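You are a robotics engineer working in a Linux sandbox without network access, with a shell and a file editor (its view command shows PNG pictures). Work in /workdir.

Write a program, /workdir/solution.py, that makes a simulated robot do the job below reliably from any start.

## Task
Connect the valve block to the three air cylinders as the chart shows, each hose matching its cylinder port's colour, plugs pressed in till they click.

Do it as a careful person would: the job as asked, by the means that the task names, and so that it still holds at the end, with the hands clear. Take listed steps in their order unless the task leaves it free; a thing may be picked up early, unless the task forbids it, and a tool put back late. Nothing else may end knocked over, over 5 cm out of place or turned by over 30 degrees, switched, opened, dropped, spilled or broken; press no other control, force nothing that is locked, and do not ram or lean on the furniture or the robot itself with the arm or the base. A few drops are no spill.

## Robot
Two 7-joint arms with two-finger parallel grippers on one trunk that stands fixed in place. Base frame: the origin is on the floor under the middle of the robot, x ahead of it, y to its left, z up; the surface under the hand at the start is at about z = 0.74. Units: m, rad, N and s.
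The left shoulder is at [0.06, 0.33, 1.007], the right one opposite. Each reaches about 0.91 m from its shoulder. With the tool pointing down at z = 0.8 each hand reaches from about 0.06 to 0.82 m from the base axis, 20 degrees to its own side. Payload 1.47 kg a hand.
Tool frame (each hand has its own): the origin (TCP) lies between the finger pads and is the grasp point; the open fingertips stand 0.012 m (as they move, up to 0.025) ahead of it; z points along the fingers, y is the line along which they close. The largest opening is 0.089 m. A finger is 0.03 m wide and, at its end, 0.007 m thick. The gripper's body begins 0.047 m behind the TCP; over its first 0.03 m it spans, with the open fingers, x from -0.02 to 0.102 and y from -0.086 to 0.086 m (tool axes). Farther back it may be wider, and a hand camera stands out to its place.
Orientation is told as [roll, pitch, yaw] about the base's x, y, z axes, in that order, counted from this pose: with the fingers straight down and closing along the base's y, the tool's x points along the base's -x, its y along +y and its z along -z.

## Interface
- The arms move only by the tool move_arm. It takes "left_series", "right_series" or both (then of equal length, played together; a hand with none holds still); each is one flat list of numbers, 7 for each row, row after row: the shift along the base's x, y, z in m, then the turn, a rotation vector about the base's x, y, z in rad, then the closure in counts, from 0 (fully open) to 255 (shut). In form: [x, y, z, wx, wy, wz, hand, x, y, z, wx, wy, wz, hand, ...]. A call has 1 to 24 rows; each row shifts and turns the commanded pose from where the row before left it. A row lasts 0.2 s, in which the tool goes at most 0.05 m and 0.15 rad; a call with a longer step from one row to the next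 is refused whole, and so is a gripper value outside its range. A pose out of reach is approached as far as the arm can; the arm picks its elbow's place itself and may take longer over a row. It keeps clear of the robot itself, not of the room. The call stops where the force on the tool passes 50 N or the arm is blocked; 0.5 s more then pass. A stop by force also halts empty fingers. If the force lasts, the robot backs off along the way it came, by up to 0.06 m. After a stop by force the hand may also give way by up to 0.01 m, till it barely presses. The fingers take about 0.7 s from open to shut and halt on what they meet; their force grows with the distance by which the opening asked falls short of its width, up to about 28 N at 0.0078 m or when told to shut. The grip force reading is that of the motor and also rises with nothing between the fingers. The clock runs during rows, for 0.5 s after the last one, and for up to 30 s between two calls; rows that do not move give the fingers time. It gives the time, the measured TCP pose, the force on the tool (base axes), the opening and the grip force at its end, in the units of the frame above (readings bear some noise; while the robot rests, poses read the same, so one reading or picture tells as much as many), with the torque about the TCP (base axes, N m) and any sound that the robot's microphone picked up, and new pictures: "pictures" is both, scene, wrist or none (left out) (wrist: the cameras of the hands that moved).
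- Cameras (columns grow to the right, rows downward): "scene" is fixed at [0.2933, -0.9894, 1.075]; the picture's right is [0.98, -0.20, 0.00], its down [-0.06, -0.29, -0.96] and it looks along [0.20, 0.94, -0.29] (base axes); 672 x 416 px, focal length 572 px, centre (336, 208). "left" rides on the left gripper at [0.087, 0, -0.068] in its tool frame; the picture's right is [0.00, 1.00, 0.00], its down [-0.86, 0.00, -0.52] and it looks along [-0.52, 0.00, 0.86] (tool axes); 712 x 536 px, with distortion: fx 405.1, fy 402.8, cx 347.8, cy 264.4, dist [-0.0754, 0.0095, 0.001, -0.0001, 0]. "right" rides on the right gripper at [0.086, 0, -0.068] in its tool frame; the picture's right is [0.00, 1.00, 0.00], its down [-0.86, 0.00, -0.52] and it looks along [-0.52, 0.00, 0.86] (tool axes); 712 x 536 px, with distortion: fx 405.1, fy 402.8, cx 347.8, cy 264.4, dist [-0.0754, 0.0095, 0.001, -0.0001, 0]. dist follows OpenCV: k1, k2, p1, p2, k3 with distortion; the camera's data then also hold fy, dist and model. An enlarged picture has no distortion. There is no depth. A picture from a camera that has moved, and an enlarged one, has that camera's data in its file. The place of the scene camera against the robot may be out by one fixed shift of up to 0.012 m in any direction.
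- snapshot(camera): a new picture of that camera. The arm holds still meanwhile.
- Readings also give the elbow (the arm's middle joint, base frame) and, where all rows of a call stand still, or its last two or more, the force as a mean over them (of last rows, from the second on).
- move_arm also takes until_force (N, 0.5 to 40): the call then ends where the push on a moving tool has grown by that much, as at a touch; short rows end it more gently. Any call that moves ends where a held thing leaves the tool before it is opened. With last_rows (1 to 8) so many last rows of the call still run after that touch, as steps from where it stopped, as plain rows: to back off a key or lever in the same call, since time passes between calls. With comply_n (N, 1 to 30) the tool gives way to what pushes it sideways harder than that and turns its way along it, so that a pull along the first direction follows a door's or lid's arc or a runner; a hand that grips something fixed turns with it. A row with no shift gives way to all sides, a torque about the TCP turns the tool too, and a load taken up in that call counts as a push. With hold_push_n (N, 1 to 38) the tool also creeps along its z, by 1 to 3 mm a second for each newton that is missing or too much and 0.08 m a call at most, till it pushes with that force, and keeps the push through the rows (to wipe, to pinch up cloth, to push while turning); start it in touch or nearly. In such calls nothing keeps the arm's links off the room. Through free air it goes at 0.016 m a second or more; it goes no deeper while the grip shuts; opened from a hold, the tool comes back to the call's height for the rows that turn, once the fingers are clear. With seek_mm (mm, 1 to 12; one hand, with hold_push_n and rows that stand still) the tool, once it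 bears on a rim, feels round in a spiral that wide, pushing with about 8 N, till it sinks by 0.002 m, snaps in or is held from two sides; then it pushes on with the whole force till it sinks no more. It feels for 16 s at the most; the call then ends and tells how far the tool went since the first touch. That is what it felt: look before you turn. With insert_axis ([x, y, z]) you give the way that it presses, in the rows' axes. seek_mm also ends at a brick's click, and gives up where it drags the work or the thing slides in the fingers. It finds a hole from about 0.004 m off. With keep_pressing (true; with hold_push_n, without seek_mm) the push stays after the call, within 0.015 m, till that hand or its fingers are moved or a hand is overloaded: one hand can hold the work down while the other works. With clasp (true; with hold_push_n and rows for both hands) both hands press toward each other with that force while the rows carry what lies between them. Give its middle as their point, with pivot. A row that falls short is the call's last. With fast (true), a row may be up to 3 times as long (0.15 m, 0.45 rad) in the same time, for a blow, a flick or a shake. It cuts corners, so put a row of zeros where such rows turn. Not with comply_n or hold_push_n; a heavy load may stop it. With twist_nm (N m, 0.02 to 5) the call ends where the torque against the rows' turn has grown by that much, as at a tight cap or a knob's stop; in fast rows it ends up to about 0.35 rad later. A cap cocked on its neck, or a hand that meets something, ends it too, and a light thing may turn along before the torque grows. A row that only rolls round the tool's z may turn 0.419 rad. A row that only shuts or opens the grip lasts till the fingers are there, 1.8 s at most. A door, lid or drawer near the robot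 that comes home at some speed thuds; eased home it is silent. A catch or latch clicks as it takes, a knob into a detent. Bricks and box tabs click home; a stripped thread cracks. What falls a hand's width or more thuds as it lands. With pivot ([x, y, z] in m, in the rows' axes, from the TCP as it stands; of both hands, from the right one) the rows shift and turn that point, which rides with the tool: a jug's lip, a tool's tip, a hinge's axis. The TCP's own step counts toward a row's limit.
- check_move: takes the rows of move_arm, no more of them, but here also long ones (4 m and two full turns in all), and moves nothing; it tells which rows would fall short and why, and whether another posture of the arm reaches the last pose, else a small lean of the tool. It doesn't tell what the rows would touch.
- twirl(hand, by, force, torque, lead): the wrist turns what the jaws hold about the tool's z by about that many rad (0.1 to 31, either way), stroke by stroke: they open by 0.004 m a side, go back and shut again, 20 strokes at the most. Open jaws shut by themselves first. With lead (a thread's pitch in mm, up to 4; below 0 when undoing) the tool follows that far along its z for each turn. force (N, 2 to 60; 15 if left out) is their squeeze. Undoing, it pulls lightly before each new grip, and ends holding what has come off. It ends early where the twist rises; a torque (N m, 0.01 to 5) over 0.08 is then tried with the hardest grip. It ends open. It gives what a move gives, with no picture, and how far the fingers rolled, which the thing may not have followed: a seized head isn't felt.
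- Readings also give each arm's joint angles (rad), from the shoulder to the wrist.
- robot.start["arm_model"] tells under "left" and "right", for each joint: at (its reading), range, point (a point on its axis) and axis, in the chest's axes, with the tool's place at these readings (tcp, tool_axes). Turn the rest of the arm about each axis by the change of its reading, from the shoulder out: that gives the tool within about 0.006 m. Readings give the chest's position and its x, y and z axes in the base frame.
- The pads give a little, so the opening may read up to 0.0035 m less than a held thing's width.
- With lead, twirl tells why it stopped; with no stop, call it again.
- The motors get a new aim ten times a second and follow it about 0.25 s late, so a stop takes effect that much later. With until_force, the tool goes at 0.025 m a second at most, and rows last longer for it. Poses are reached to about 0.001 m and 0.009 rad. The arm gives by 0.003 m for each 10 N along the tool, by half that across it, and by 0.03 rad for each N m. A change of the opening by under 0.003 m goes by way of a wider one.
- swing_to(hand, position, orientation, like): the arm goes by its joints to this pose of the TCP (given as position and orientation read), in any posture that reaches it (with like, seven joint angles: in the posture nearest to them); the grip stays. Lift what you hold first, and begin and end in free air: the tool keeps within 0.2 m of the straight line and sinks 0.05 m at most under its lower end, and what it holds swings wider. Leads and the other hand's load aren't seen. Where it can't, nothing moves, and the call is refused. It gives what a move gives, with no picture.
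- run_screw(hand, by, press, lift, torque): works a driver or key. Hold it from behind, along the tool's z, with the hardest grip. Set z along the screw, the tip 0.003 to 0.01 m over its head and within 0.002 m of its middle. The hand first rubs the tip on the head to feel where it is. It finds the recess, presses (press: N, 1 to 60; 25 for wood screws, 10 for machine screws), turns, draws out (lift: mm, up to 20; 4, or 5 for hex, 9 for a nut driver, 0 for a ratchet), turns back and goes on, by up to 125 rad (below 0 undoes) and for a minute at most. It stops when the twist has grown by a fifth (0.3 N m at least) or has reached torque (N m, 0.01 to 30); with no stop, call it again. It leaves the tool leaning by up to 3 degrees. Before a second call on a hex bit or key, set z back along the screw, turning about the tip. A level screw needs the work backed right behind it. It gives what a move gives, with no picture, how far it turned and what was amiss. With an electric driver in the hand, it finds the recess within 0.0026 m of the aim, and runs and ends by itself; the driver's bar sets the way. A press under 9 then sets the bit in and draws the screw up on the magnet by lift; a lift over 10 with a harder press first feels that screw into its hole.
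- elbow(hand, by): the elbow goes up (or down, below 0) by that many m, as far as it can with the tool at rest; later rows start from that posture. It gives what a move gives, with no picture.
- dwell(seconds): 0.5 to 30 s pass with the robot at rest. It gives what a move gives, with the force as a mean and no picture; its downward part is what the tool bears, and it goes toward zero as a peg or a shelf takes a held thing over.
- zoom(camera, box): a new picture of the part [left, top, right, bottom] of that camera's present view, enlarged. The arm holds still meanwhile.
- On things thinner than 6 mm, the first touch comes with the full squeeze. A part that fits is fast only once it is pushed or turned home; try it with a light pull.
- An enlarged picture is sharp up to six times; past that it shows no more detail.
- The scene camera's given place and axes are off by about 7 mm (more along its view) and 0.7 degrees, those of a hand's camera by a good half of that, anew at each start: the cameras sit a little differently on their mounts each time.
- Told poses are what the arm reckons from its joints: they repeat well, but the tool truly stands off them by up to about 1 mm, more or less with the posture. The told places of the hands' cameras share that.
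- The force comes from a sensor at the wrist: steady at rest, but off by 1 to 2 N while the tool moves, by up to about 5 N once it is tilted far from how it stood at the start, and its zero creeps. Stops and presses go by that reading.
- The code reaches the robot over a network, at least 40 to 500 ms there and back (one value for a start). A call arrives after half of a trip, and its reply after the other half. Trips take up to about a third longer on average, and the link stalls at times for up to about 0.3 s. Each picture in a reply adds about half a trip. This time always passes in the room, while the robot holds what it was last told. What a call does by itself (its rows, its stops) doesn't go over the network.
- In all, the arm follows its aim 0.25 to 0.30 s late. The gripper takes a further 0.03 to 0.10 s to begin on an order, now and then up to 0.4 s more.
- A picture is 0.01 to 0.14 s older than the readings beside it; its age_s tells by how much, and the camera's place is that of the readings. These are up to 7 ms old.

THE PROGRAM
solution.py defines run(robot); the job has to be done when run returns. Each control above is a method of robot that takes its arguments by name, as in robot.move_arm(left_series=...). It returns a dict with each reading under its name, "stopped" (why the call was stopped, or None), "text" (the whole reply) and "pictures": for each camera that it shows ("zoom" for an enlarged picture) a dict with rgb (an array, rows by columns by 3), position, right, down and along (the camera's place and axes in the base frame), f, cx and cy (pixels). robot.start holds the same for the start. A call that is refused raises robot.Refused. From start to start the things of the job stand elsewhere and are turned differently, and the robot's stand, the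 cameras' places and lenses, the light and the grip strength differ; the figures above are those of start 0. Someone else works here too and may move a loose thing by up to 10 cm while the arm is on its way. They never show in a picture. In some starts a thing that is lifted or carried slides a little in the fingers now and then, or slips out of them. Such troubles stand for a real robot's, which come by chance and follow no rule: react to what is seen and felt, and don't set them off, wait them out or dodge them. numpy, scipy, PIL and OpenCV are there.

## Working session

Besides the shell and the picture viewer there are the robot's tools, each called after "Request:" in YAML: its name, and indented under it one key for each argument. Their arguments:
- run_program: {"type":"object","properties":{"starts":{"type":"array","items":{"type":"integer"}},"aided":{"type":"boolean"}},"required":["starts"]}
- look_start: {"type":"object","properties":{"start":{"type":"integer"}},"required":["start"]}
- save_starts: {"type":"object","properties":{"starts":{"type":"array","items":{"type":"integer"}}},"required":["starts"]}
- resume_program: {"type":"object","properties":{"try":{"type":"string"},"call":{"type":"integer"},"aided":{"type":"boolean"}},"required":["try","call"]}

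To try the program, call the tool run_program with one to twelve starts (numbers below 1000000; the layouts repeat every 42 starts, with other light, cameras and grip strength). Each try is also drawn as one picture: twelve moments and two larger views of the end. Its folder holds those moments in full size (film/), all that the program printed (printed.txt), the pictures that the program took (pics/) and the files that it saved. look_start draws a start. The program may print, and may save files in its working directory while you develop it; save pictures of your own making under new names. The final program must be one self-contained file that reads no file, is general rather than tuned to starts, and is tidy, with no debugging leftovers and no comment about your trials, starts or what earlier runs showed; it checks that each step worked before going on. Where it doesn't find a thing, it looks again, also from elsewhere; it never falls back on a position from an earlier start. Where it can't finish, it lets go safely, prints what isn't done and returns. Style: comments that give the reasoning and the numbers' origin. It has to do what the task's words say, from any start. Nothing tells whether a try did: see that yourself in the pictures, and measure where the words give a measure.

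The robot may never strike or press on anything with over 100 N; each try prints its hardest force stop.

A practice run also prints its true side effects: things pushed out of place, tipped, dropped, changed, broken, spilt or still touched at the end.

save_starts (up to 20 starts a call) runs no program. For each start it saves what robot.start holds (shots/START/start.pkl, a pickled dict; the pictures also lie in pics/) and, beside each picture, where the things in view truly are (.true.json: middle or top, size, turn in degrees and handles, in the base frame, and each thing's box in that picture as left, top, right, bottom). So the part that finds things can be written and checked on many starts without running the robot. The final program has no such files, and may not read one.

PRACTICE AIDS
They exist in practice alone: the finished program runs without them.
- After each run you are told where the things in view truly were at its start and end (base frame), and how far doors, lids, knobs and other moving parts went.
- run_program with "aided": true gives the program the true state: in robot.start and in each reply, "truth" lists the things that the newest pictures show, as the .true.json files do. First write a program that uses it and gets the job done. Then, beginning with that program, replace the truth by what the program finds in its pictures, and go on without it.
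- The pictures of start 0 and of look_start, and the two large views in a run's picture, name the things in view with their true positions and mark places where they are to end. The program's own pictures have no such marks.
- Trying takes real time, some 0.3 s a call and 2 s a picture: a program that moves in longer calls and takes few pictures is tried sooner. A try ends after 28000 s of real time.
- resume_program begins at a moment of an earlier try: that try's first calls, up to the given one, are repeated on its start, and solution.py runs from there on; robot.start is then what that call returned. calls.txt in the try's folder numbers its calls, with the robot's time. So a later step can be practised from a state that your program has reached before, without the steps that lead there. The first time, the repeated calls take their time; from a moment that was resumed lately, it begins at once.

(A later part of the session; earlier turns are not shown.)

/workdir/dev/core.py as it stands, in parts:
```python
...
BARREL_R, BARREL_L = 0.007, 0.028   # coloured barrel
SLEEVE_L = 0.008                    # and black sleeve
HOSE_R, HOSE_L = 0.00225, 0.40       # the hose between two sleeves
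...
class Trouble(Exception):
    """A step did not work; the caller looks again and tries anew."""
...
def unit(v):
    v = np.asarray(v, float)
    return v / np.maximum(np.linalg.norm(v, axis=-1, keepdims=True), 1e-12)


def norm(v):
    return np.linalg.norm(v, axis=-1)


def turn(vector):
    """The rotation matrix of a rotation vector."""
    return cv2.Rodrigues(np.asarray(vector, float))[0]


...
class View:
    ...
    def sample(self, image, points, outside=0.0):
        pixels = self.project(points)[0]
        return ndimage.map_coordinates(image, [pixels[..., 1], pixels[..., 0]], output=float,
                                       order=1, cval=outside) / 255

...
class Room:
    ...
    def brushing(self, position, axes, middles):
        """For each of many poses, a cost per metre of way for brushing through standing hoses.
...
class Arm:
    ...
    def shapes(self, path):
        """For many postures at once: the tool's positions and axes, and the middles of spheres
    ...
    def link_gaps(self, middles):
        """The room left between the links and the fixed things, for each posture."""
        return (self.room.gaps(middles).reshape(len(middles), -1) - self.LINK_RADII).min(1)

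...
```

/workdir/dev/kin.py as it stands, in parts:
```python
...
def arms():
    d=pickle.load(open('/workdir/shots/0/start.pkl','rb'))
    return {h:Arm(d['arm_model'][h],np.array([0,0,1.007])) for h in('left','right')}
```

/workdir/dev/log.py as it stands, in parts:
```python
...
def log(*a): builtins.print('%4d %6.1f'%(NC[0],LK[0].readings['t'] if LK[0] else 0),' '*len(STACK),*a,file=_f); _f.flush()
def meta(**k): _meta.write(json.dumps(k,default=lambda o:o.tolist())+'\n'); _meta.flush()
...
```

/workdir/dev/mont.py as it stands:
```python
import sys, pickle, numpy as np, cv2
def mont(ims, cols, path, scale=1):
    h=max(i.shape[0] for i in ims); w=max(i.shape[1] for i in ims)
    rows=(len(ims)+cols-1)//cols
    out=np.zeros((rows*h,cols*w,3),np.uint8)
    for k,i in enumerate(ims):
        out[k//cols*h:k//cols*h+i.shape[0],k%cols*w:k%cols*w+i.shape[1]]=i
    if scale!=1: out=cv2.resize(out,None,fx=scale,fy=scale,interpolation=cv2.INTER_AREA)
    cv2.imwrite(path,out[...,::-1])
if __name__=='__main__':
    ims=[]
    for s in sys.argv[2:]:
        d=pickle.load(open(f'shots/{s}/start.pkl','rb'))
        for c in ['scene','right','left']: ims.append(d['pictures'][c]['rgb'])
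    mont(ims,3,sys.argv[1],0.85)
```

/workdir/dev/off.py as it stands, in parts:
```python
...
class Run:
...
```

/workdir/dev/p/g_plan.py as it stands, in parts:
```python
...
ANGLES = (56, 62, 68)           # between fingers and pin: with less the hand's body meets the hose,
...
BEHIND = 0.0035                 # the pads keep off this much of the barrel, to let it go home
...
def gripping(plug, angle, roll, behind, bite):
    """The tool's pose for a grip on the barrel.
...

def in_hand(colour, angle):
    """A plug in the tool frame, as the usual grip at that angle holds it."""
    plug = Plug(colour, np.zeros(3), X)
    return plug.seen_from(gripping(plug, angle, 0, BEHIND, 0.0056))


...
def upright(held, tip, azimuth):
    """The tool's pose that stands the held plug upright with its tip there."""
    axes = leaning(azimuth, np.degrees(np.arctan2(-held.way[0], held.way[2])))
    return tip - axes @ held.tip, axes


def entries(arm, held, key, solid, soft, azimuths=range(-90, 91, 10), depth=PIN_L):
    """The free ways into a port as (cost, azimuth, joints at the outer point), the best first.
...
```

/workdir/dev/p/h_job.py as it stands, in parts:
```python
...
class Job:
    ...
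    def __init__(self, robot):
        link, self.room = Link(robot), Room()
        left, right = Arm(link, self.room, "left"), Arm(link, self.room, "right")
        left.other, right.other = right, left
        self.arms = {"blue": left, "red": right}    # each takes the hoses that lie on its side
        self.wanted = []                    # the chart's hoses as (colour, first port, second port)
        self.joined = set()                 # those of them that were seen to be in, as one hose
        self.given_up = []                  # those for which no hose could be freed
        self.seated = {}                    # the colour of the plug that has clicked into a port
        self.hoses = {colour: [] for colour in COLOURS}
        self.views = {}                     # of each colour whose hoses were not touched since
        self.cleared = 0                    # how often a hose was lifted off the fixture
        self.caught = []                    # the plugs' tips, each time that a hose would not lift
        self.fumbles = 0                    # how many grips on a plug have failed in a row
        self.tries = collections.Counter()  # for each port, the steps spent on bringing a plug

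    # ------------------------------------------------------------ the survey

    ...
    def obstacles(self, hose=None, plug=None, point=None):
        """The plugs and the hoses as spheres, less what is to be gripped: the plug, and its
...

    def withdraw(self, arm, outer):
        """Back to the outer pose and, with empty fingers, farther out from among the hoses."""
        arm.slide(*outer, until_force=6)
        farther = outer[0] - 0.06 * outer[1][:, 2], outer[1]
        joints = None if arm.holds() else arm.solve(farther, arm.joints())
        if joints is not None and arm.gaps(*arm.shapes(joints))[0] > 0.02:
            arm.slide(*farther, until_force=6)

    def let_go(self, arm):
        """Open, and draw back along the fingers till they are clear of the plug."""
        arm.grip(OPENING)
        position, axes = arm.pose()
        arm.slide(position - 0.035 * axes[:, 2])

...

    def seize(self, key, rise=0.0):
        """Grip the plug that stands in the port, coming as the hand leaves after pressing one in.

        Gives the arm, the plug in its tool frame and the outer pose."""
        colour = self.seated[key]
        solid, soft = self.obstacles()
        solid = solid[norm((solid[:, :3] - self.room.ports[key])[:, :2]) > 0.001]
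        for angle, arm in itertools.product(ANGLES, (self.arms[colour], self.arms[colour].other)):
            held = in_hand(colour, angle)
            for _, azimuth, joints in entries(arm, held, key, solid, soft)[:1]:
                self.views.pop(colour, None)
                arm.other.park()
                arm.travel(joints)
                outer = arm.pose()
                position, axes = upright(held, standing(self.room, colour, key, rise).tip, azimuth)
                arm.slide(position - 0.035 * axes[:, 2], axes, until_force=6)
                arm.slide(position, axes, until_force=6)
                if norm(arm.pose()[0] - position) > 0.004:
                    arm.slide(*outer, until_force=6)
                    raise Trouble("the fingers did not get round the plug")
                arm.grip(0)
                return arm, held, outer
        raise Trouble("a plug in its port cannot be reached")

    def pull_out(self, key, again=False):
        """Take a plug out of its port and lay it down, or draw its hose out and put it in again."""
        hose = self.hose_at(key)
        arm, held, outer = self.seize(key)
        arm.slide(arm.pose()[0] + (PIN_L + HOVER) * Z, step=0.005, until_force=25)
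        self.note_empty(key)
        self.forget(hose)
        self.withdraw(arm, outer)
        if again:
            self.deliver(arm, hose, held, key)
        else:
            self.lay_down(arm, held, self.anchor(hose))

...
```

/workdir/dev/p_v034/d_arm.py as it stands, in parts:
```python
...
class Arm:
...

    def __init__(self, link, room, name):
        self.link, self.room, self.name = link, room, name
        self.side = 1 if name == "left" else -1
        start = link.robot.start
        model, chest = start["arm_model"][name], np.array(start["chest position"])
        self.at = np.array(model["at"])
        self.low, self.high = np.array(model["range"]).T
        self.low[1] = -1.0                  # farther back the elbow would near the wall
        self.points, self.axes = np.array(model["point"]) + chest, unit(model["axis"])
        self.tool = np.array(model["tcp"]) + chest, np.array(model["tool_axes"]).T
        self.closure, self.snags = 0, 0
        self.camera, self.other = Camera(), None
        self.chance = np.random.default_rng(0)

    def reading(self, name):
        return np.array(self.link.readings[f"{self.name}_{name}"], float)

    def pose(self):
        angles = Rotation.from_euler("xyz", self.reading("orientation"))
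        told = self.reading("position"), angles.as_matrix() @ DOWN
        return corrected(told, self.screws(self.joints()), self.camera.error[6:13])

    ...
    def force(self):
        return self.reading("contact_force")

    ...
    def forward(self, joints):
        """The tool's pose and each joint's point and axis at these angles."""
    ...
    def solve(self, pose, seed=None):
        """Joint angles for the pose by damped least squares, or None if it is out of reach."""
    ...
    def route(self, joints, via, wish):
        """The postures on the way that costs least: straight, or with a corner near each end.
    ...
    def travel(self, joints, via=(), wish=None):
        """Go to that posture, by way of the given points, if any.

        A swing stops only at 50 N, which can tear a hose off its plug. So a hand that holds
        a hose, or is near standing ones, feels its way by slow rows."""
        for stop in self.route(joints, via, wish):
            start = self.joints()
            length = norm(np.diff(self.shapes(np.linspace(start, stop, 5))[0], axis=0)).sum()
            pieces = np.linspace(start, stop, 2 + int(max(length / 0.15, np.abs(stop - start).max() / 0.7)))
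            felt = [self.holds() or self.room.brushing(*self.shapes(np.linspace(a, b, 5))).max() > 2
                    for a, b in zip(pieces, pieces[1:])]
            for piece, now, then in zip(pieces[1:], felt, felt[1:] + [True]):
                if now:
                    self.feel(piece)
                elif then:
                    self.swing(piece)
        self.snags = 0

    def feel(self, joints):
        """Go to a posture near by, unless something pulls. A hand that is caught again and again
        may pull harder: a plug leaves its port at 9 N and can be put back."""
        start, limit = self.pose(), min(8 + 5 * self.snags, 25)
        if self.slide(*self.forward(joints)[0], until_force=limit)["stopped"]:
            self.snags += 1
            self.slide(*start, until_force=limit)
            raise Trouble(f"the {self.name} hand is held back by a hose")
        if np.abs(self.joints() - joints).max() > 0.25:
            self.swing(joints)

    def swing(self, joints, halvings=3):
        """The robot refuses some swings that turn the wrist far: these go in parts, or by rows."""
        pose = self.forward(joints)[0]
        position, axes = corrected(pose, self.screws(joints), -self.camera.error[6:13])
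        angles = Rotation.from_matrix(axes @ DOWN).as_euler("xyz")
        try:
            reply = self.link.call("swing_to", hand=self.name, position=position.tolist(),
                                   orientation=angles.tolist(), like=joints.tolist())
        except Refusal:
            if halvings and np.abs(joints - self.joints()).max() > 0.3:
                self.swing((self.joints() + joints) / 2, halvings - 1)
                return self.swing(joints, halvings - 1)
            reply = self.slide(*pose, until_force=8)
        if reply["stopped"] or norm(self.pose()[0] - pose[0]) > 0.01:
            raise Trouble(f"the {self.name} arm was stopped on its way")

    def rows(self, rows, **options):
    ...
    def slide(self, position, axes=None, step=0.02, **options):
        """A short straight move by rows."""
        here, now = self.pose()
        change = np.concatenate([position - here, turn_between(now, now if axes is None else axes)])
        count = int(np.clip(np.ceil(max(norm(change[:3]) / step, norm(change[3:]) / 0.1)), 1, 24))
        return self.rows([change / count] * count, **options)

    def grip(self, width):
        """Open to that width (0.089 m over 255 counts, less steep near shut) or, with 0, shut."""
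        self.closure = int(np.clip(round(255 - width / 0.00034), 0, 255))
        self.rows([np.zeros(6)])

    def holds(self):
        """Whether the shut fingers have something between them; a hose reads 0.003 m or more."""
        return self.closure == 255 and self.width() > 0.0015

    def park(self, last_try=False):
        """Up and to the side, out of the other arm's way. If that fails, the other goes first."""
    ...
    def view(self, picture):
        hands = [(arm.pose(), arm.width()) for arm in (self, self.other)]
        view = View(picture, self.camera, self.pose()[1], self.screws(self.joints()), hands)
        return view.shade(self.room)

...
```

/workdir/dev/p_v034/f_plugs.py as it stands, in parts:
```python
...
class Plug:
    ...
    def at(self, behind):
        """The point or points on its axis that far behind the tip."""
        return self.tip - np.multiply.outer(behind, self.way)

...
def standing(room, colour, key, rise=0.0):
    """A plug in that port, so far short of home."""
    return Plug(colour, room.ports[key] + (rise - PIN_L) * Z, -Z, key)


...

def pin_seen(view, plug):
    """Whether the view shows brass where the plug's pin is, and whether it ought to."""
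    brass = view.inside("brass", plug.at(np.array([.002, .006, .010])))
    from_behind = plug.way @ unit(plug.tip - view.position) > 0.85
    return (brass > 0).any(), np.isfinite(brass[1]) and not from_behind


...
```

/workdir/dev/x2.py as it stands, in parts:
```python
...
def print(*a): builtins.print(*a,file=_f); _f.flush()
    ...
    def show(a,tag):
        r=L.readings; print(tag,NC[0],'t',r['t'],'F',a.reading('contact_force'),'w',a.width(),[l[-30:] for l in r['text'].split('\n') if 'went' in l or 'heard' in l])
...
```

```bash
cd /workdir/dev; grep -c "blocked" /workdir/runs/03[45]_*/log.txt | cut -d/ -f4- | tr '\n' ' '; grep -h blocked /workdir/runs/0[23]*/log.txt | sed -E 's/.*STOP //; s/row [0-9]+//; s/; the comm.*//' | sort | uniq -c; grep -h STOP /workdir/runs/03[45]*/log.txt | sed -E 's/.*STOP //; s/row [0-9]+//; s/; the comm.*//; s/\[.*//; s/(left|right)//' | sort | uniq -c | cut -c1-200; python3 - <<'E'
import json,glob,numpy as np
np.set_printoptions(precision=2,suppress=True,linewidth=200)
n=0;D=[]
for f in sorted(glob.glob('/workdir/runs/03[45]_*/meta.jsonl')):
  prev=None
  for l in open(f):
    m=json.loads(l)
    if 'felt' in m:
        d=np.abs(np.array(m['felt'])-m['got']); n+=1; D.append((d.max(),abs(m['got'][2]),m['felt'][5],m['got'][5]))
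        if abs(m['got'][2])>0.6 and d[2]>0.4: print(f[18:25],m['call'],m['hand'],np.array(m['felt']),np.array(m['got']),bool(m['stopped']))
D=np.array(D); print(n,np.percentile(D[:,0],[50,90,99]))
E
```

```text
034_start43/log.txt:0 034_start44/log.txt:0 034_start46/log.txt:0 034_start54/log.txt:1 034_start56/log.txt:0 034_start58/log.txt:0 034_start59/log.txt:0 034_start60/log.txt:0 034_start61/log.txt:0 034_start66/log.txt:0 035_start102/log.txt:0 035_start62/log.txt:4 035_start65/log.txt:0 035_start67/log.txt:1 035_start68/log.txt:0 035_start69/log.txt:0 035_start70/log.txt:0 035_start71/log.txt:0 035_start74/log.txt:0 035_start75/log.txt:0       1 move_arm stopped in  (left hand): the arm was blocked
      5 move_arm stopped in  (left hand): the arm was blocked (forearm on something outside)
      4 swing_to stopped (left hand): the arm was blocked
      4 swing_to stopped (left hand): the arm was blocked (forearm on something outside)
     12 move_arm  
      1 move_arm stopped in  ( hand): the arm was blocked
      5 move_arm stopped in  ( hand): the arm was blocked (forearm on something outside)
    108 move_arm stopped in  ( hand): the force on the tool changed by as much as was asked
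     13 move_arm stopped in  ( hand): the held thing left the tool
      2 swing_to  
start43 222 left [-0.01 -0.19  0.02  2.62 -1.56 -0.39  0.27] [ 0.85 -0.36 -0.69  2.81 -0.75 -0.15 -0.58] False
start43 276 right [ 0.45  0.09 -0.01  2.69  0.18 -0.48  0.03] [-0.7   0.37  1.33  2.61  0.82 -0.63 -0.69] False
start43 575 left [-0.28  0.01  0.01  2.73 -0.74 -0.46  0.45] [ 1.42 -0.31 -1.39  2.78  0.37 -0.39 -0.57] False
start43 881 left [ 0.72 -0.1   0.08  2.77  0.48 -0.54  0.12] [-0.06 -0.15  0.78  2.79  0.25 -0.51  0.36] False
start44 411 left [ 0.72 -0.06  0.03  2.82  0.76 -0.47 -0.23] [-0.92  0.27  1.74  2.74  1.06 -0.65 -0.62] False
start46 82 right [ 1.18  0.46 -0.05  2.08  1.25 -0.55 -0.65] [ 0.61  0.55  0.61  2.03  1.23 -0.79 -0.85] False
start46 430 left [ 0.24  0.26  0.04  2.61 -0.52 -0.73  0.15] [ 1.06  0.41 -0.86  2.56 -0.73 -0.89  0.53] False
start46 538 right [ 0.85  0.16  0.07  2.58  0.64 -0.5   0.28] [-1.28 -0.28  2.03  2.62 -0.01 -0.43  0.95] False
start54 114 right [ 0.88  0.06 -0.02  2.61  1.06 -0.57 -0.47] [ 0.26  0.08  0.62  2.6   1.09 -0.61 -0.52] False
start54 170 right [ 0.03  0.54  0.12  2.1  -0.89 -0.56  0.41] [-0.43  0.63  0.73  2.21 -0.36 -0.41 -0.28] False
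start54 315 right [-0.35  0.15  0.08  2.54 -0.83 -0.41  0.43] [-1.32  0.54  1.49  2.5   0.96 -0.45 -1.35] False
start54 510 left [ 0.79  0.13  0.1   2.47  1.16 -0.29 -0.55] [ 0.13  0.19  0.79  2.43  1.31 -0.38 -0.75] False
start54 753 left [ 0.04  0.47  0.03  2.23 -1.13 -0.71  0.48] [-0.42  0.41  0.62  2.3  -0.84 -0.4   0.13] True
start56 996 right [ 1.06 -0.04  0.    2.52  1.34 -0.44 -0.  ] [-0.21 -0.18  1.21  2.6   1.06 -0.29  0.33] False
start58 80 right [ 1.17  0.21 -0.    2.47  1.32 -0.66 -0.44] [ 0.11  0.46  1.12  2.42  1.28 -1.01 -0.62] False
start60 82 right [ 1.07  0.1  -0.02  2.48  1.21 -0.58 -0.5 ] [ 2.27  0.5  -1.44  2.21  2.69 -0.1  -1.83] False
start66 920 left [-0.13  0.   -0.    2.84 -1.16 -0.74  0.32] [ 0.65  0.   -0.79  2.84 -1.18 -0.74  0.33] False
start66 1129 left [ 0.11 -0.18 -0.    2.33 -0.64  0.3   0.02] [ 0.92 -0.24 -0.77  2.29 -0.94  0.41  0.23] False
start66 1350 left [-0.05 -0.06  0.    2.54 -0.98 -0.31  0.17] [ 0.92 -0.12 -0.86  2.62 -0.48 -0.27 -0.32] False
start10 80 right [ 1.08  0.07 -0.01  2.58  1.13 -0.6  -0.39] [-0.19  0.32  1.33  2.52  1.21 -0.86 -0.63] False
start10 742 left [ 0.76  0.07  0.19  2.7   0.54 -0.66 -0.  ] [ 0.06  0.12  0.92  2.68  0.63 -0.71 -0.12] False
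start62 85 right [ 0.62  0.05  0.03  2.59  1.06 -0.31 -0.55] [-0.11  0.09  0.78  2.56  1.2  -0.35 -0.71] False
start62 140 right [ 0.1   0.43  0.08  2.32 -0.73 -0.63  0.29] [-0.41  0.49  0.69  2.39 -0.4  -0.51 -0.18] False
start62 419 left [ 0.45  0.06 -0.01  2.66  0.16 -0.36  0.16] [-0.66  0.26  1.29  2.58  0.86 -0.47 -0.55] False
start62 651 left [ 0.03  0.17  0.01  2.3  -1.41 -0.48  0.75] [-1.    0.3   1.54  2.4   0.92 -0.21 -1.42] True
start62 688 left [ 0.03  0.33 -0.01  2.29 -1.34 -0.7   0.57] [-0.84  0.26  1.05  2.36 -0.56 -0.2  -0.14] True
start62 763 left [ 0.04  0.25  0.    2.24 -1.36 -0.55  0.26] [-0.7   0.26  0.83  2.24 -1.29 -0.26  0.  ] True
start62 765 left [ 0.24 -0.05  0.01  2.21 -0.39  0.22 -0.6 ] [-0.58 -0.07  0.83  2.21 -0.26  0.22 -0.7 ] False
start65 178 right [ 0.81 -0.13  0.1   2.66 -0.41  0.01  0.48] [ 0.14 -0.18  0.97  2.63  0.6   0.02 -0.31] False
start65 402 right [ 0.75 -0.25 -0.1   2.53  0.13 -0.05 -0.17] [ 1.13 -0.26 -0.61  2.47 -0.8  -0.03  0.58] False
start65 496 left [ 1.11  0.3  -0.04  2.55  0.9  -0.76 -0.27] [ 0.18  0.52  0.96  2.48  0.98 -1.06 -0.62] False
start67 139 right [ 0.1   0.43  0.08  2.32 -0.73 -0.65  0.28] [-0.44  0.52  0.74  2.39 -0.34 -0.53 -0.26] False
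start67 652 left [ 0.04  0.3  -0.02  2.22 -1.42 -0.61  0.68] [-0.77  0.25  1.03  2.35 -0.51 -0.18 -0.21] True
start68 188 left [ 0.74 -0.22 -0.21  2.32  1.77 -0.39 -1.32] [-0.27 -0.37  0.65  2.54  1.   -0.09 -0.42] False
start68 441 left [-0.74  0.02  0.56  2.7  -0.58 -0.28  0.17] [-1.44  0.05  1.29  2.72 -0.41 -0.27  0.01] False
start68 443 left [-0.21 -0.12 -0.05  2.88 -0.82 -0.51  0.35] [-1.14 -0.15  0.84  2.84 -0.97 -0.6   0.53] False
start71 444 left [ 1.   -0.1  -0.04  2.3   1.72 -0.42 -0.51] [-0.17 -0.35  0.99  2.52  0.96 -0.11  0.39] False
start71 459 left [ 0.81 -0.19 -0.02  2.45  0.98 -0.01 -1.35] [ 2.17 -0.34 -1.22  2.13  2.06 -0.39 -2.6 ] False
start71 670 left [ 0.53 -0.05  0.19  3.    0.23 -0.7   0.21] [ 0.11 -0.06  0.61  3.    0.22 -0.71  0.24] False
start74 132 right [ 0.23  0.44  0.08  2.31 -0.55 -0.61  0.21] [-0.22  0.51  0.67  2.35 -0.16 -0.54 -0.3 ] False
start74 342 right [ 0.1  -0.05 -0.12  2.59  0.28 -0.35 -0.45] [ 1.35 -0.14 -1.24  2.53  0.73 -0.41 -0.91] False
start74 417 right [ 0.38  0.16  0.04  2.32 -0.24 -0.25 -0.26] [-0.04  0.21  0.68  2.27  0.74 -0.27 -1.19] False
start74 547 left [ 0.47 -0.34  0.21  2.65 -0.3   0.01  0.41] [-0.14 -0.49  0.98  2.55  1.1   0.17 -0.67] False
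start74 701 left [ 0.28  0.02  0.    2.72 -0.04 -0.35  0.31] [-0.96  0.43  1.55  2.58  1.07 -0.57 -0.83] False
start75 507 right [ 0.1   0.1  -0.03  2.31 -0.96 -0.29  0.2 ] [-0.91  0.24  1.38  2.32  0.91 -0.29 -1.59] False
2659 [0.1  0.31 0.95]
```

```bash
cd /workdir/dev; cat > t48.py <<'E'
from off import *
D=[]
for f in sorted(glob.glob('/workdir/runs/03[45]_*')):
    R=Run(f.split('/')[-1]); last={}
    for m in R.all:
        if 'n' in m: last={h:(m['n'],np.array(m['r'][h+'_joint angles'])) for h in('left','right')}
        if 'swing' in m and m['q1'] is not None: last[m['swing']['hand']]=(m['call'],np.array(m['q1']))
        if 'felt' in m:
            a=R.arm[m['hand']]; q,g=np.array(m['felt']),np.array(m['got']); n0,q0=last[m['hand']]; last[m['hand']]=(m['call'],g)
            S=a.shapes([q,g])[2]; gap=a.link_gaps(S); d=norm(S[0]-S[1]).max()
            if m['stopped'] and 'blocked' not in m['stopped']: continue
            if n0==m['call']-1: D.append([d,gap[0],gap[1],q0[5],q[5],np.abs(q-q0).max(),q0[4],q[4],int(f.split('start')[1]),m['call'],a.side,bool(m['stopped'])])
D=np.array(D); np.save('felt.npy',D); print(len(D),np.percentile(D[:,0],[50,90,97,99]))
cross=(D[:,3]*D[:,4]<0); near=np.where(cross,0,np.minimum(abs(D[:,3]),abs(D[:,4])))
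for lo,hi in((-1,0),(0,.15),(.15,.3),(.3,.5),(.5,.8),(.8,3)):
    s=(near>lo)&(near<=hi); print(lo,hi,s.sum(),np.round(np.percentile(D[s,0],[50,90,99,100]),3),'mingap',np.round(D[s,2].min(),3))
np.set_printoptions(precision=2)
print(D[np.argsort(D[:,2])[:14]]); print(D[np.argsort(-D[:,0])[:14]])
E
python3 t48.py
```

```text
2231 [0.0058 0.0263 0.0456 0.0758]
-1 0 151 [0.013 0.058 0.15  0.157] mingap -0.02
0 0.15 104 [0.012 0.06  0.111 0.125] mingap -0.019
0.15 0.3 124 [0.013 0.041 0.079 0.112] mingap -0.015
0.3 0.5 182 [0.009 0.038 0.061 0.082] mingap 0.028
0.5 0.8 368 [0.007 0.027 0.053 0.08 ] mingap 0.003
0.8 3 1302 [0.004 0.017 0.036 0.072] mingap -0.002
[[  0.16   0.03  -0.02   0.2   -0.48   0.68  -0.92  -1.41  62.   651.     1.     1.  ]
 [  0.08   0.03  -0.02  -0.02  -0.7    0.68  -0.71  -1.34  62.   688.     1.     1.  ]
 [  0.05   0.03  -0.02  -0.24  -0.55   0.81  -0.76  -1.36  62.   763.     1.     1.  ]
 [  0.05   0.03  -0.01  -0.12  -0.71   0.59  -0.63  -1.13  54.   753.     1.     1.  ]
 [  0.09   0.03  -0.01   0.01  -0.61   0.62  -0.89  -1.42  67.   652.     1.     1.  ]
 [  0.04   0.03  -0.01  -0.17  -0.62   0.58  -0.78  -1.36  62.   725.     1.     1.  ]
 [  0.03   0.03  -0.     1.48   1.26   0.5    0.27   0.74  67.   490.     1.     0.  ]
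 [  0.06   0.05   0.    -0.07  -0.68   0.61  -0.56  -1.15  44.   781.     1.     0.  ]
 [  0.03   0.03   0.    -0.28  -0.85   0.57  -0.84  -1.41  62.   805.     1.     0.  ]
 [  0.02   0.02   0.     0.7    0.64   0.4   -0.57  -0.19  66.   517.     1.     0.  ]
 [  0.03   0.03   0.    -0.29  -0.74   0.45  -0.95  -1.38  67.   691.     1.     0.  ]
 [  0.11   0.09   0.     0.31  -0.35   0.67   0.15  -0.04  74.   701.     1.     0.  ]
 [  0.06   0.06   0.01   0.3   -0.36   0.66   0.25   0.16  62.   419.     1.     0.  ]
 [  0.     0.02   0.02   1.11   1.4    0.57  -0.07   0.51  61.   486.     1.     0.  ]]
[[  0.16   0.03  -0.02   0.2   -0.48   0.68  -0.92  -1.41  62.   651.     1.     1.  ]
 [  0.15   0.17   0.19   0.2   -0.43   0.62   0.06  -0.14 102.   284.    -1.     0.  ]
 [  0.15   0.16   0.19   0.04  -0.53   0.57  -0.14  -0.63  62.   307.    -1.     0.  ]
 [  0.12   0.21   0.23  -0.    -0.58   0.66   1.15   1.21  60.    82.    -1.     0.  ]
 [  0.12   0.23   0.21   0.17  -0.29   0.51  -0.45  -0.96  75.   507.    -1.     0.  ]
 [  0.12   0.18   0.19   0.19  -0.41   0.6   -0.29  -0.83  54.   315.    -1.     0.  ]
 [  0.11   0.15   0.15  -0.18  -0.76   0.85   0.05   0.9   65.   496.     1.     0.  ]
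 [  0.11   0.18   0.18  -0.1   -0.66   0.96   1.32   1.32  58.    80.    -1.     0.  ]
 [  0.11   0.09   0.     0.31  -0.35   0.67   0.15  -0.04  74.   701.     1.     0.  ]
 [  0.1    0.19   0.27  -0.1   -0.11   0.41   2.18   1.91 102.   286.    -1.     0.  ]
 [  0.1    0.12   0.09  -0.42  -0.01   0.5    1.32   0.98  71.   459.     1.     0.  ]
 [  0.09   0.06   0.13  -0.57   0.01   0.59   0.07  -0.3   74.   547.     1.     0.  ]
 [  0.09   0.16   0.18   0.08  -0.48   0.55   0.32   0.18  43.   276.    -1.     0.  ]
 [  0.09   0.03  -0.01   0.01  -0.61   0.62  -0.89  -1.42  67.   652.     1.     1.  ]]
```

```bash
cd /workdir/dev; cp -r p p_v035; python3 - <<'E'
def sub(f,a,b):
    s=open(f).read(); assert s.count(a)==1,(f,a,s.count(a)); open(f,'w').write(s.replace(a,b))
def between(f,a,b,new):
    s=open(f).read(); i=s.index(a); j=s.index(b,i); open(f,'w').write(s[:i]+new+s[j:])
A='p/d_arm.py'; J='p/h_job.py'; F='p/f_plugs.py'; G='p/g_plan.py'
between(A,"        for stop in self.route(joints, via, wish):","    def swing(self",'''        for stop in self.route(joints, via, wish):
            pieces = self.pieces(stop)
            felt = [self.holds() or self.room.brushing(*self.shapes(np.linspace(a, b, 5))).max() > 2
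                    for a, b in zip(pieces, pieces[1:])]
            for piece, now, then in zip(pieces[1:], felt, felt[1:] + [True]):
                # A hand that is caught again and again may pull harder: a plug leaves its port
                # at 9 N and can be put back.
                start, rest, limit = self.pose(), self.force(), min(7 + 4 * self.snags, 25)
                if now and not self.feel(piece, limit):
                    self.snags += 1
                    if not self.unhook(rest):
                        self.slide(*start, until_force=limit)
                    raise Trouble(f"the {self.name} hand is held back by a hose")
                if then and not now:
                    self.swing(piece)
        self.snags = 0

    def pieces(self, joints):
        """Postures from here to there, so close that the tool's way between them is straight."""
        start = self.joints()
        length = norm(np.diff(self.shapes(np.linspace(start, joints, 5))[0], axis=0)).sum()
        count = 2 + int(max(length / 0.15, np.abs(joints - start).max() / 0.7))
        return np.linspace(start, joints, count)

    def feel(self, joints, limit):
        """Go to a posture near by, unless the force grows by the limit; gives whether it got there.

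        In rows the robot places the elbow itself, so the forearm strays by up to 0.1 m for each
        radian, 0.25 m with the wrist nearly straight. The way is cut into parts that leave room
        for that, and the posture is put right in between."""
        path = np.linspace(self.joints(), joints, 7)
        stray = np.abs(path[0] - joints).max() * (0.25 if np.abs(path[:, 5]).min() < 0.35 else 0.1)
        room = max(self.link_gaps(self.shapes(path)[2]).min(), 0.02)
        for part in np.linspace(path[0], joints, 2 + int(stray / room))[1:]:
            if self.slide(*self.forward(part)[0], until_force=limit)["stopped"]:
                return False
            left, planned = self.link_gaps(self.shapes([self.joints(), part])[2])
            if np.abs(self.joints() - part).max() > 0.25 or left < min(planned - 0.006, 0.06):
                self.swing(part)
        return True

    def unhook(self, rest):
        """After a stop by force: slip the hand out of the loop of a connected hose, if that is
        what holds it. Rest is the force before the stop; gives whether the hand has moved on.

        Slackening the hose shows the line of its pull, and so the part of the hand that it hangs
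        on. That part is then turned toward the loop's ports and drawn away from them."""
        (position, axes), force, torque = self.pose(), self.force(), self.reading("ft_torque")
        slack = position + 0.025 * unit(force - rest)
        if norm(force - rest) < 2 or self.room.gaps(slack + self.CORNERS @ axes.T).min() < 0.003:
            return False
        self.slide(slack)
        pull, torque = force - self.force(), torque - self.reading("ft_torque")
        misses = norm(np.cross(self.HOOKS @ axes.T, pull) - torque) / max(norm(pull), 1e-3)
        hook = self.HOOKS[misses.argmin()]
        if norm(pull) < 1.5 or misses.min() > 0.03 or not hook.any():
            return False
        ports = position + axes @ hook + 0.17 * unit(pull)      # a taut loop is about that long
        start, least, best = self.joints(), 9, []
        for _ in range(600):
            spin = self.chance.normal(0, 0.5, 3) * self.chance.uniform(0.2, 1.3)
            turned = turn(spin) @ axes
            ideal = turned @ unit((-np.sign(hook[0]), 0, 0.2))
            way = unit(ideal + self.chance.normal(0, 0.4, 3))
            cost, path = np.arccos(way @ ideal) + 0.3 * norm(spin), [start]
            for distance in (0.13, 0.2, 0.26):
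                if cost < least and path[-1] is not None:
                    path.append(self.solve((ports + distance * way - turned @ hook, turned), path[-1]))
            if len(path) == 4 and path[-1] is not None:
                gaps = self.gaps(*self.shapes(np.linspace(path[:-1], path[1:], 12, axis=1)))
                if gaps.min() > min(gaps[0] - 0.002, 0.008):
                    least, best = cost, path[1:]
        for joints in best:
            if not all(self.feel(piece, 6) for piece in self.pieces(joints)[1:]):
                break
        return bool(best)

''')
sub(A,"""
    def __init__(self, link, room, name):""","""    # Where a hose can hang, in the tool frame: the fingers, the block on the hand's back, the camera.
    HOOKS = np.array([(0, 0, 0), (-.045, 0, -.122), (.085, 0, -.105)])

    def __init__(self, link, room, name):""")
between(J,"    def withdraw(self","    def let_go",'''    def withdraw(self, arm, outer):
        """Back to the outer pose and, with empty fingers, farther out from among the hoses."""
        rest, farther = arm.force(), (outer[0] - 0.06 * outer[1][:, 2], outer[1])
        stopped = arm.slide(*outer, until_force=6)["stopped"]
        joints = None if stopped or arm.holds() else arm.solve(farther, arm.joints())
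        if joints is not None and arm.gaps(*arm.shapes(joints))[0] > 0.02:
            stopped = arm.slide(*farther, until_force=6)["stopped"]
        if stopped:
            arm.unhook(rest)

''')
between(J,"    def seize(self","    def pull_out",'''    def seize(self, key, rise=0.0):
        """Grip the plug that stands in the port, coming as the hand leaves after pressing one in.

        Gives the arm, the plug in its tool frame and the outer pose."""
        colour, options = self.seated[key], []
        solid, soft = self.obstacles()
        solid = solid[norm((solid[:, :3] - self.room.ports[key])[:, :2]) > 0.001]
        self.seizures[key] += 1
        for arm, angle in itertools.product(self.arms.values(), ANGLES):
            held = in_hand(colour, angle, 0.009)        # high enough to pass over a lying hose
            # Each failure leaves more to chance, so that another way is tried.
            options += [(cost + arm.chance.uniform(0, self.seizures[key] - 0.9), arm, held, *way)
                        for cost, *way in entries(arm, held, key, solid, soft)]
        if not options:
            raise Trouble("a plug in its port cannot be reached")
        _, arm, held, azimuth, joints = min(options, key=lambda option: option[0])
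        self.views.pop(colour, None)
        arm.other.park()
        arm.travel(joints)
        outer = arm.pose()
        position, axes = upright(held, standing(self.room, colour, key, rise).tip, azimuth)
        arm.slide(position - 0.035 * axes[:, 2], axes, until_force=8)
        arm.slide(position, axes, until_force=9)
        if norm(arm.pose()[0] - position) > 0.005:
            self.withdraw(arm, outer)
            raise Trouble("the fingers did not get round the plug")
        arm.grip(0)
        return arm, held, outer

''')
sub(J,"""bringing a plug
""","""bringing a plug
        self.seizures = collections.Counter()   # and the tries at gripping the plug that is in it
""")
sub(G,"def in_hand(colour, angle):","def in_hand(colour, angle, behind=BEHIND):")
sub(G,"gripping(plug, angle, 0, BEHIND, 0.0056))","gripping(plug, angle, 0, behind, 0.0056))")
sub(F,"def pin_seen(view",'''def sleeve_rise(view, port, colour):
    """How far short of home a view from the side puts the plug in that port, or NaN.

    The black sleeve is a gap in the colour of barrel and hose. Seen from above, the near rims
    that bound it, 4 and 2.25 mm from the axis, appear lower than they are."""
    sight, heights = view.position - port - BARREL_L * Z, np.arange(0.016, 0.052, 0.0002)
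    slope, points = sight[2] / norm(sight[:2]), port + np.outer(heights, Z)
    inside, light = view.inside(colour, points), view.sample(view.light, points)
    if slope < 1.3 and np.isfinite(inside).all() and inside.max() > 0:
        black = (inside < 0) & (light < 0.6 * np.median(light[inside > 0]))
        edges = np.flatnonzero(np.diff(inside < 0))
        for low, high in zip(edges, edges[1:]):
            lower, upper = heights[low] + 0.004 * slope, heights[high] + HOSE_R * slope
            # The colour bleeds into the black by about 0.6 mm on each side.
            if black[low:high].mean() > 0.7 and abs(upper - lower - SLEEVE_L + 0.0012) < 0.0016:
                return (lower + upper - SLEEVE_L) / 2 - BARREL_L
    return np.nan


def sleeve_rises(views, ports, colours):
    """For each port, the rises that the views show. Since most plugs are home, what a view shows
    for most of them is its own error."""
    rises = np.array([[sleeve_rise(view, *plug) for plug in zip(ports, colours)] for view in views])
    for row in rises:
        if np.isfinite(row).sum() >= 4:
            row -= np.nanpercentile(row, 40)
    return [column[np.isfinite(column)] for column in rises.T]


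def pin_seen(view''')
E
./mk.sh 100; cat > t47.py <<'E'
from off import *
for f in sorted(glob.glob('/workdir/runs/03[45]_*')):
    R=Run(f.split('/')[-1]); L=[int(l.split()[0]) for l in open(f+'/log.txt') if 'check_seats' in l]
    if not L: continue
    ns=[m['n'] for m in R.M if m['tag']=='check_seats' and m['n']>L[-1]][:6]; j=R.at(ns[0]); V=[R.view(n) for n in ns]; o=[]
    for k,r in zip(j.seated,sleeve_rises(V,[R.room.ports[k] for k in j.seated],j.seated.values())):
        o.append('%s%d:%s'%(k[0][0],k[1],'%.1f/%.1f/%d'%(np.median(r)*1e3,np.ptp(r)*1e3,len(r)) if len(r) else '-'))
    print(f[-7:],*o,flush=True)
E
python3 t47.py
```

```text
2110 core.py
start43 v1:0.1/0.3/3 r0:-0.2/0.3/2 v2:1.2/0.0/2 b2:1.3/0.3/2 v5:0.8/0.0/1 r1:-0.0/0.1/2 v0:-0.1/0.3/3 b1:0.0/0.0/3 r2:-0.0/0.0/1 v4:1.3/0.0/1 b0:0.6/0.4/2 v3:1.1/0.2/2
start44 v1:-0.2/0.7/5 r0:0.2/0.3/4 v2:-0.4/1.3/5 b2:0.0/0.1/2 v5:-0.2/0.4/4 r1:0.1/0.3/4 v0:-0.7/0.9/3 b1:0.8/0.5/5 r2:1.5/0.6/2 v4:-0.1/0.3/4 b0:-0.0/0.0/1 v3:0.8/0.4/4
start46 v1:0.5/0.6/3 r0:0.1/0.7/3 v2:-0.1/1.0/2 b2:0.0/1.0/3 v5:-0.2/0.5/3 r1:0.2/0.3/2 v0:-0.1/1.1/4 b1:0.2/1.1/4 r2:-0.0/0.2/3 v4:0.2/1.3/2 b0:-0.1/0.2/3 v3:0.7/0.1/2
start54 v1:- r0:-0.4/0.0/1 v2:0.0/0.0/1 b2:-0.3/0.2/2 v5:0.7/0.5/2 r1:0.8/0.7/3 v0:0.5/0.3/2 b1:0.4/0.6/5 r2:- v4:0.2/0.7/3 b0:-0.5/0.6/3 v3:-0.0/0.2/3
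start56 v1:1.3/0.0/1 r0:0.3/0.3/4 v2:0.5/0.3/2 b2:0.3/0.3/2 v5:0.1/0.4/2 r1:-0.1/0.4/3 v0:-0.1/0.2/2 b1:0.0/0.0/1 r2:-0.2/0.2/2 v4:0.4/0.4/3 b0:-0.5/0.0/1 v3:-0.2/0.4/4
start58 v1:-0.2/0.7/3 r0:-0.0/0.0/2 v2:0.7/1.1/3 b2:0.3/0.2/4 v5:0.0/0.5/4 r1:0.6/0.1/2 v0:-0.2/0.7/3 b1:-0.2/0.5/3 r2:-0.4/0.4/4 v4:0.1/0.7/3 b0:0.2/0.8/3 v3:0.1/0.7/3
start59 v1:0.8/0.3/2 r0:-0.2/1.0/3 v2:0.1/1.5/3 b2:-0.1/0.2/2 v5:0.5/0.2/2 r1:-0.4/0.3/2 v0:-0.2/0.3/2 b1:-0.2/0.9/4 r2:0.4/0.7/2 v4:0.9/1.3/2 b0:0.2/1.0/4 v3:0.2/1.2/3
start61 v1:-0.1/0.0/1 r0:-1.0/1.7/2 v2:-0.2/0.4/2 b2:1.4/3.1/2 v5:0.8/0.0/1 r1:0.0/0.0/3 v0:0.3/1.3/2 b1:-0.0/0.9/3 r2:1.3/1.2/3 v4:-0.3/0.0/1 b0:1.4/0.2/2 v3:0.2/0.0/2
tart102 v1:0.7/0.4/2 r0:-0.0/0.8/3 v2:0.4/1.5/2 b2:0.1/0.1/3 v5:-0.1/0.2/2 r1:0.2/0.6/4 v0:-0.1/0.8/2 b1:0.4/0.4/3 r2:-0.1/0.5/3 v4:0.5/1.4/3 b0:-0.3/0.2/2 v3:0.3/0.4/3
start62 v1:0.0/0.5/4 r0:0.0/0.4/3 v2:0.1/0.9/3 b2:-0.1/0.0/1 v5:0.1/0.0/1 r1:0.4/0.4/2 v0:0.1/0.3/3 b1:0.5/0.4/3 r2:-0.0/0.0/1 v4:0.7/0.2/2 b0:-0.4/0.4/3 v3:-0.1/0.1/2
start65 v1:0.0/0.5/3 r0:-0.1/0.9/3 v2:-0.0/0.3/4 b2:-0.3/0.0/1 v5:-0.0/1.7/4 r1:0.1/1.0/5 v0:-0.4/0.2/2 b1:-0.2/0.0/1 r2:0.2/0.0/1 v4:0.7/0.9/4 b0:-0.0/0.3/2 v3:1.3/1.5/5
start67 v1:-0.1/1.1/3 r0:0.4/0.1/2 v2:0.1/0.1/2 b2:0.2/0.6/2 v5:-0.8/0.6/2 r1:-0.0/0.0/1 v0:-0.3/0.1/2 b1:0.2/0.2/2 r2:0.3/0.0/1 v4:-1.8/0.0/1 b0:0.7/0.0/1 v3:0.6/0.8/3
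start68 v2:1.7/0.0/1 b2:0.5/0.6/3 v5:-0.1/0.6/3 r1:-0.1/0.3/4 v0:1.0/2.7/4 b1:0.0/0.7/4 v1:0.7/0.0/1 r0:-0.1/0.9/5 r2:-0.2/0.9/4 v4:0.5/1.0/4 b0:0.7/0.5/4 v3:0.3/1.4/4
start69 v1:-0.2/0.1/3 r0:-0.0/0.7/3 v2:1.1/0.5/3 b2:-0.1/0.5/3 v5:1.2/0.7/4 r1:0.5/0.3/4 v0:0.2/0.3/3 b1:-0.7/0.0/1 r2:0.0/0.0/2 v4:-0.0/0.7/5 b0:-0.2/0.5/2 v3:0.0/0.4/5
start70 v1:1.2/1.0/3 r0:0.0/0.8/3 v2:-0.2/0.6/6 b2:0.1/1.0/3 v5:0.0/0.9/4 r1:-0.0/0.4/5 v0:0.6/1.0/3 b1:-0.0/1.1/4 r2:0.3/0.3/4 v4:-0.1/0.5/4 b0:-0.1/0.3/4 v3:1.4/1.4/4
start71 v1:2.0/2.6/3 r0:2.5/0.2/3 v2:0.1/2.0/4 b2:-0.1/0.5/3 v5:0.2/0.2/3 r1:0.6/0.1/2 b1:-0.1/1.2/6 v0:-0.4/0.3/2 r2:-0.3/0.5/3 v4:0.0/0.1/2 b0:0.5/0.3/3 v3:-0.7/0.6/3
start74 v1:1.0/0.3/4 r0:0.2/0.4/3 v2:0.7/0.4/4 b2:-0.0/0.1/2 v5:0.5/1.1/2 r1:-0.0/0.6/4 v0:-0.1/0.1/2 b1:-0.3/2.2/5 r2:-0.4/0.4/3 v4:0.5/0.6/4 b0:1.4/0.6/3 v3:-0.5/1.2/2
start75 v1:-0.7/0.7/2 r0:-0.4/0.5/2 v2:0.7/1.3/3 b2:-0.3/0.2/2 v5:-0.2/0.6/3 r1:0.5/0.4/2 v0:-0.7/1.7/2 b1:0.1/1.8/3 r2:0.3/0.2/3 v4:0.0/0.4/2 b0:0.9/0.0/1 v3:0.2/0.4/3
```

```bash
cd /workdir/dev; for r in 034_start43 035_start69; do grep -e "PRESS.*True" -e press_in /workdir/runs/$r/log.txt | sed -E "s/.*press_in \(\('(.)[a-z]*', (.).*/\1\2/; s/.*True (depth [0-9.]+).*Fend (.*)\|/\1 \2/" | tr '\n' ' ' | sed -E 's/ ([vrb][0-5]) d/\n\1 d/g'; echo; done
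```

```text
v1 depth 14.4 [2.5 2.7 3. ]  4/-0 6/2 7/4 10/4 11/7 12/10 13/12 17/10S 17/3
r0 depth 13.5 [2.  1.5 5.6]  3/1 4/3 7/4 10/4 10/7 11/8 12/11 12/12 16/10S 16/6
v2 depth 13.7 [ 3.4 -1.4 -0.3]  5/0 7/1 9/4 11/4 13/8 14/10 17/9S 17/-0
b2 depth 13.0 [ 3.3 -1.6  2.1]  4/0 5/3 5/5 10/4 11/6 12/8 13/11 16/10S 16/2
v5 depth 12.9 [1.3 1.6 1.4]  4/-0 4/4 8/4 11/4 11/6 13/10 16/8S 16/1 r1
v5 depth 12.7 [3.1 1.7 1.1]  4/0 5/3 7/4 9/5 10/7 12/11 15/9S 15/1
r1 depth 13.6 [3.9 3.1 4.4]  4/2 4/4 5/5 10/5 11/7 12/9 12/11 13/13 17/12S 17/4
v0 depth 14.2 [ 3.8 -1.6 -1. ]  3/0 5/2 9/2 10/6 11/9 14/9 16/11S 16/-1
b1 depth 14.4 [ 3.4 -1.6  0.8]  5/-0 6/4 9/4 12/4 13/8 14/10 16/10 18/11S 18/1
r2 depth 13.9 [3.4 1.4 3.9]  3/1 5/3 9/3 10/6 10/8 11/10 12/12 16/10S 16/4
v4 depth 11.8 [ 5.6  4.2 -1.3]  4/1 7/4 9/4 11/7 12/10 12/12 15/13S 15/-1
b0 depth 12.2 [ 3.7 -1.   1. ]  3/1 4/4 9/3 10/6 11/9 12/12 16/9S 15/1 v3
v3 depth 13.3 [ 2.5 -1.1  0.7]  4/0 5/4 8/4 11/4 12/7 13/11 17/9S 17/1 
v1 depth 13.7 [1.1 2.9 0.9]  3/0 5/2 9/4 10/6 11/10 12/12 16/10S 16/1
r0 depth 13.2 [3.7 3.  2.8]  3/2 4/3 6/5 9/6 10/8 11/10 12/11 15/12S 15/3
v2 depth 12.3 [ 2.3 -3.3 -1.5]  3/2 6/3 8/3 10/7 11/10 14/9S 14/-2
b2 depth 13.7 [ 2.4 -0.9  1.3]  2/1 4/3 8/3 9/6 10/8 11/11 15/9S 15/1
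v5 depth 11.2 [1.9 1.4 0.1]  1/5 5/4 8/4 9/7 10/11 13/9S 13/0
r1 depth 13.4 [3.  2.  1.4]  2/-0 4/2 7/3 9/4 10/8 11/11 15/9S 15/1
v0 depth 13.6 [ 1.6 -2.5 -0.7]  3/-0 4/6 8/3 10/5 11/8 12/13 16/10S 16/-1
b1 depth 15.2 [ 5.3 -3.9 -2. ]  3/0 5/3 8/3 11/4 12/8 13/10 16/10 17/12S 17/-2
r2 depth 12.9 [ 4.   3.2 -1.2]  3/1 5/3 8/4 9/6 11/10 14/9 15/12S 15/-1
v4 depth 13.4 [ 2.   3.5 -2.8]  3/3 4/7 9/3 10/7 11/10 14/9 16/12S 16/-3
b0 depth 14.2 [ 5.  -2.6 -0.7]  3/2 6/2 9/3 10/6 12/9 13/12 17/10S 16/-1
v3 depth 13.9 [ 2.3 -2.6  0.1]  3/0 5/3 9/3 10/6 11/9 12/12 16/10S 15/0 
```

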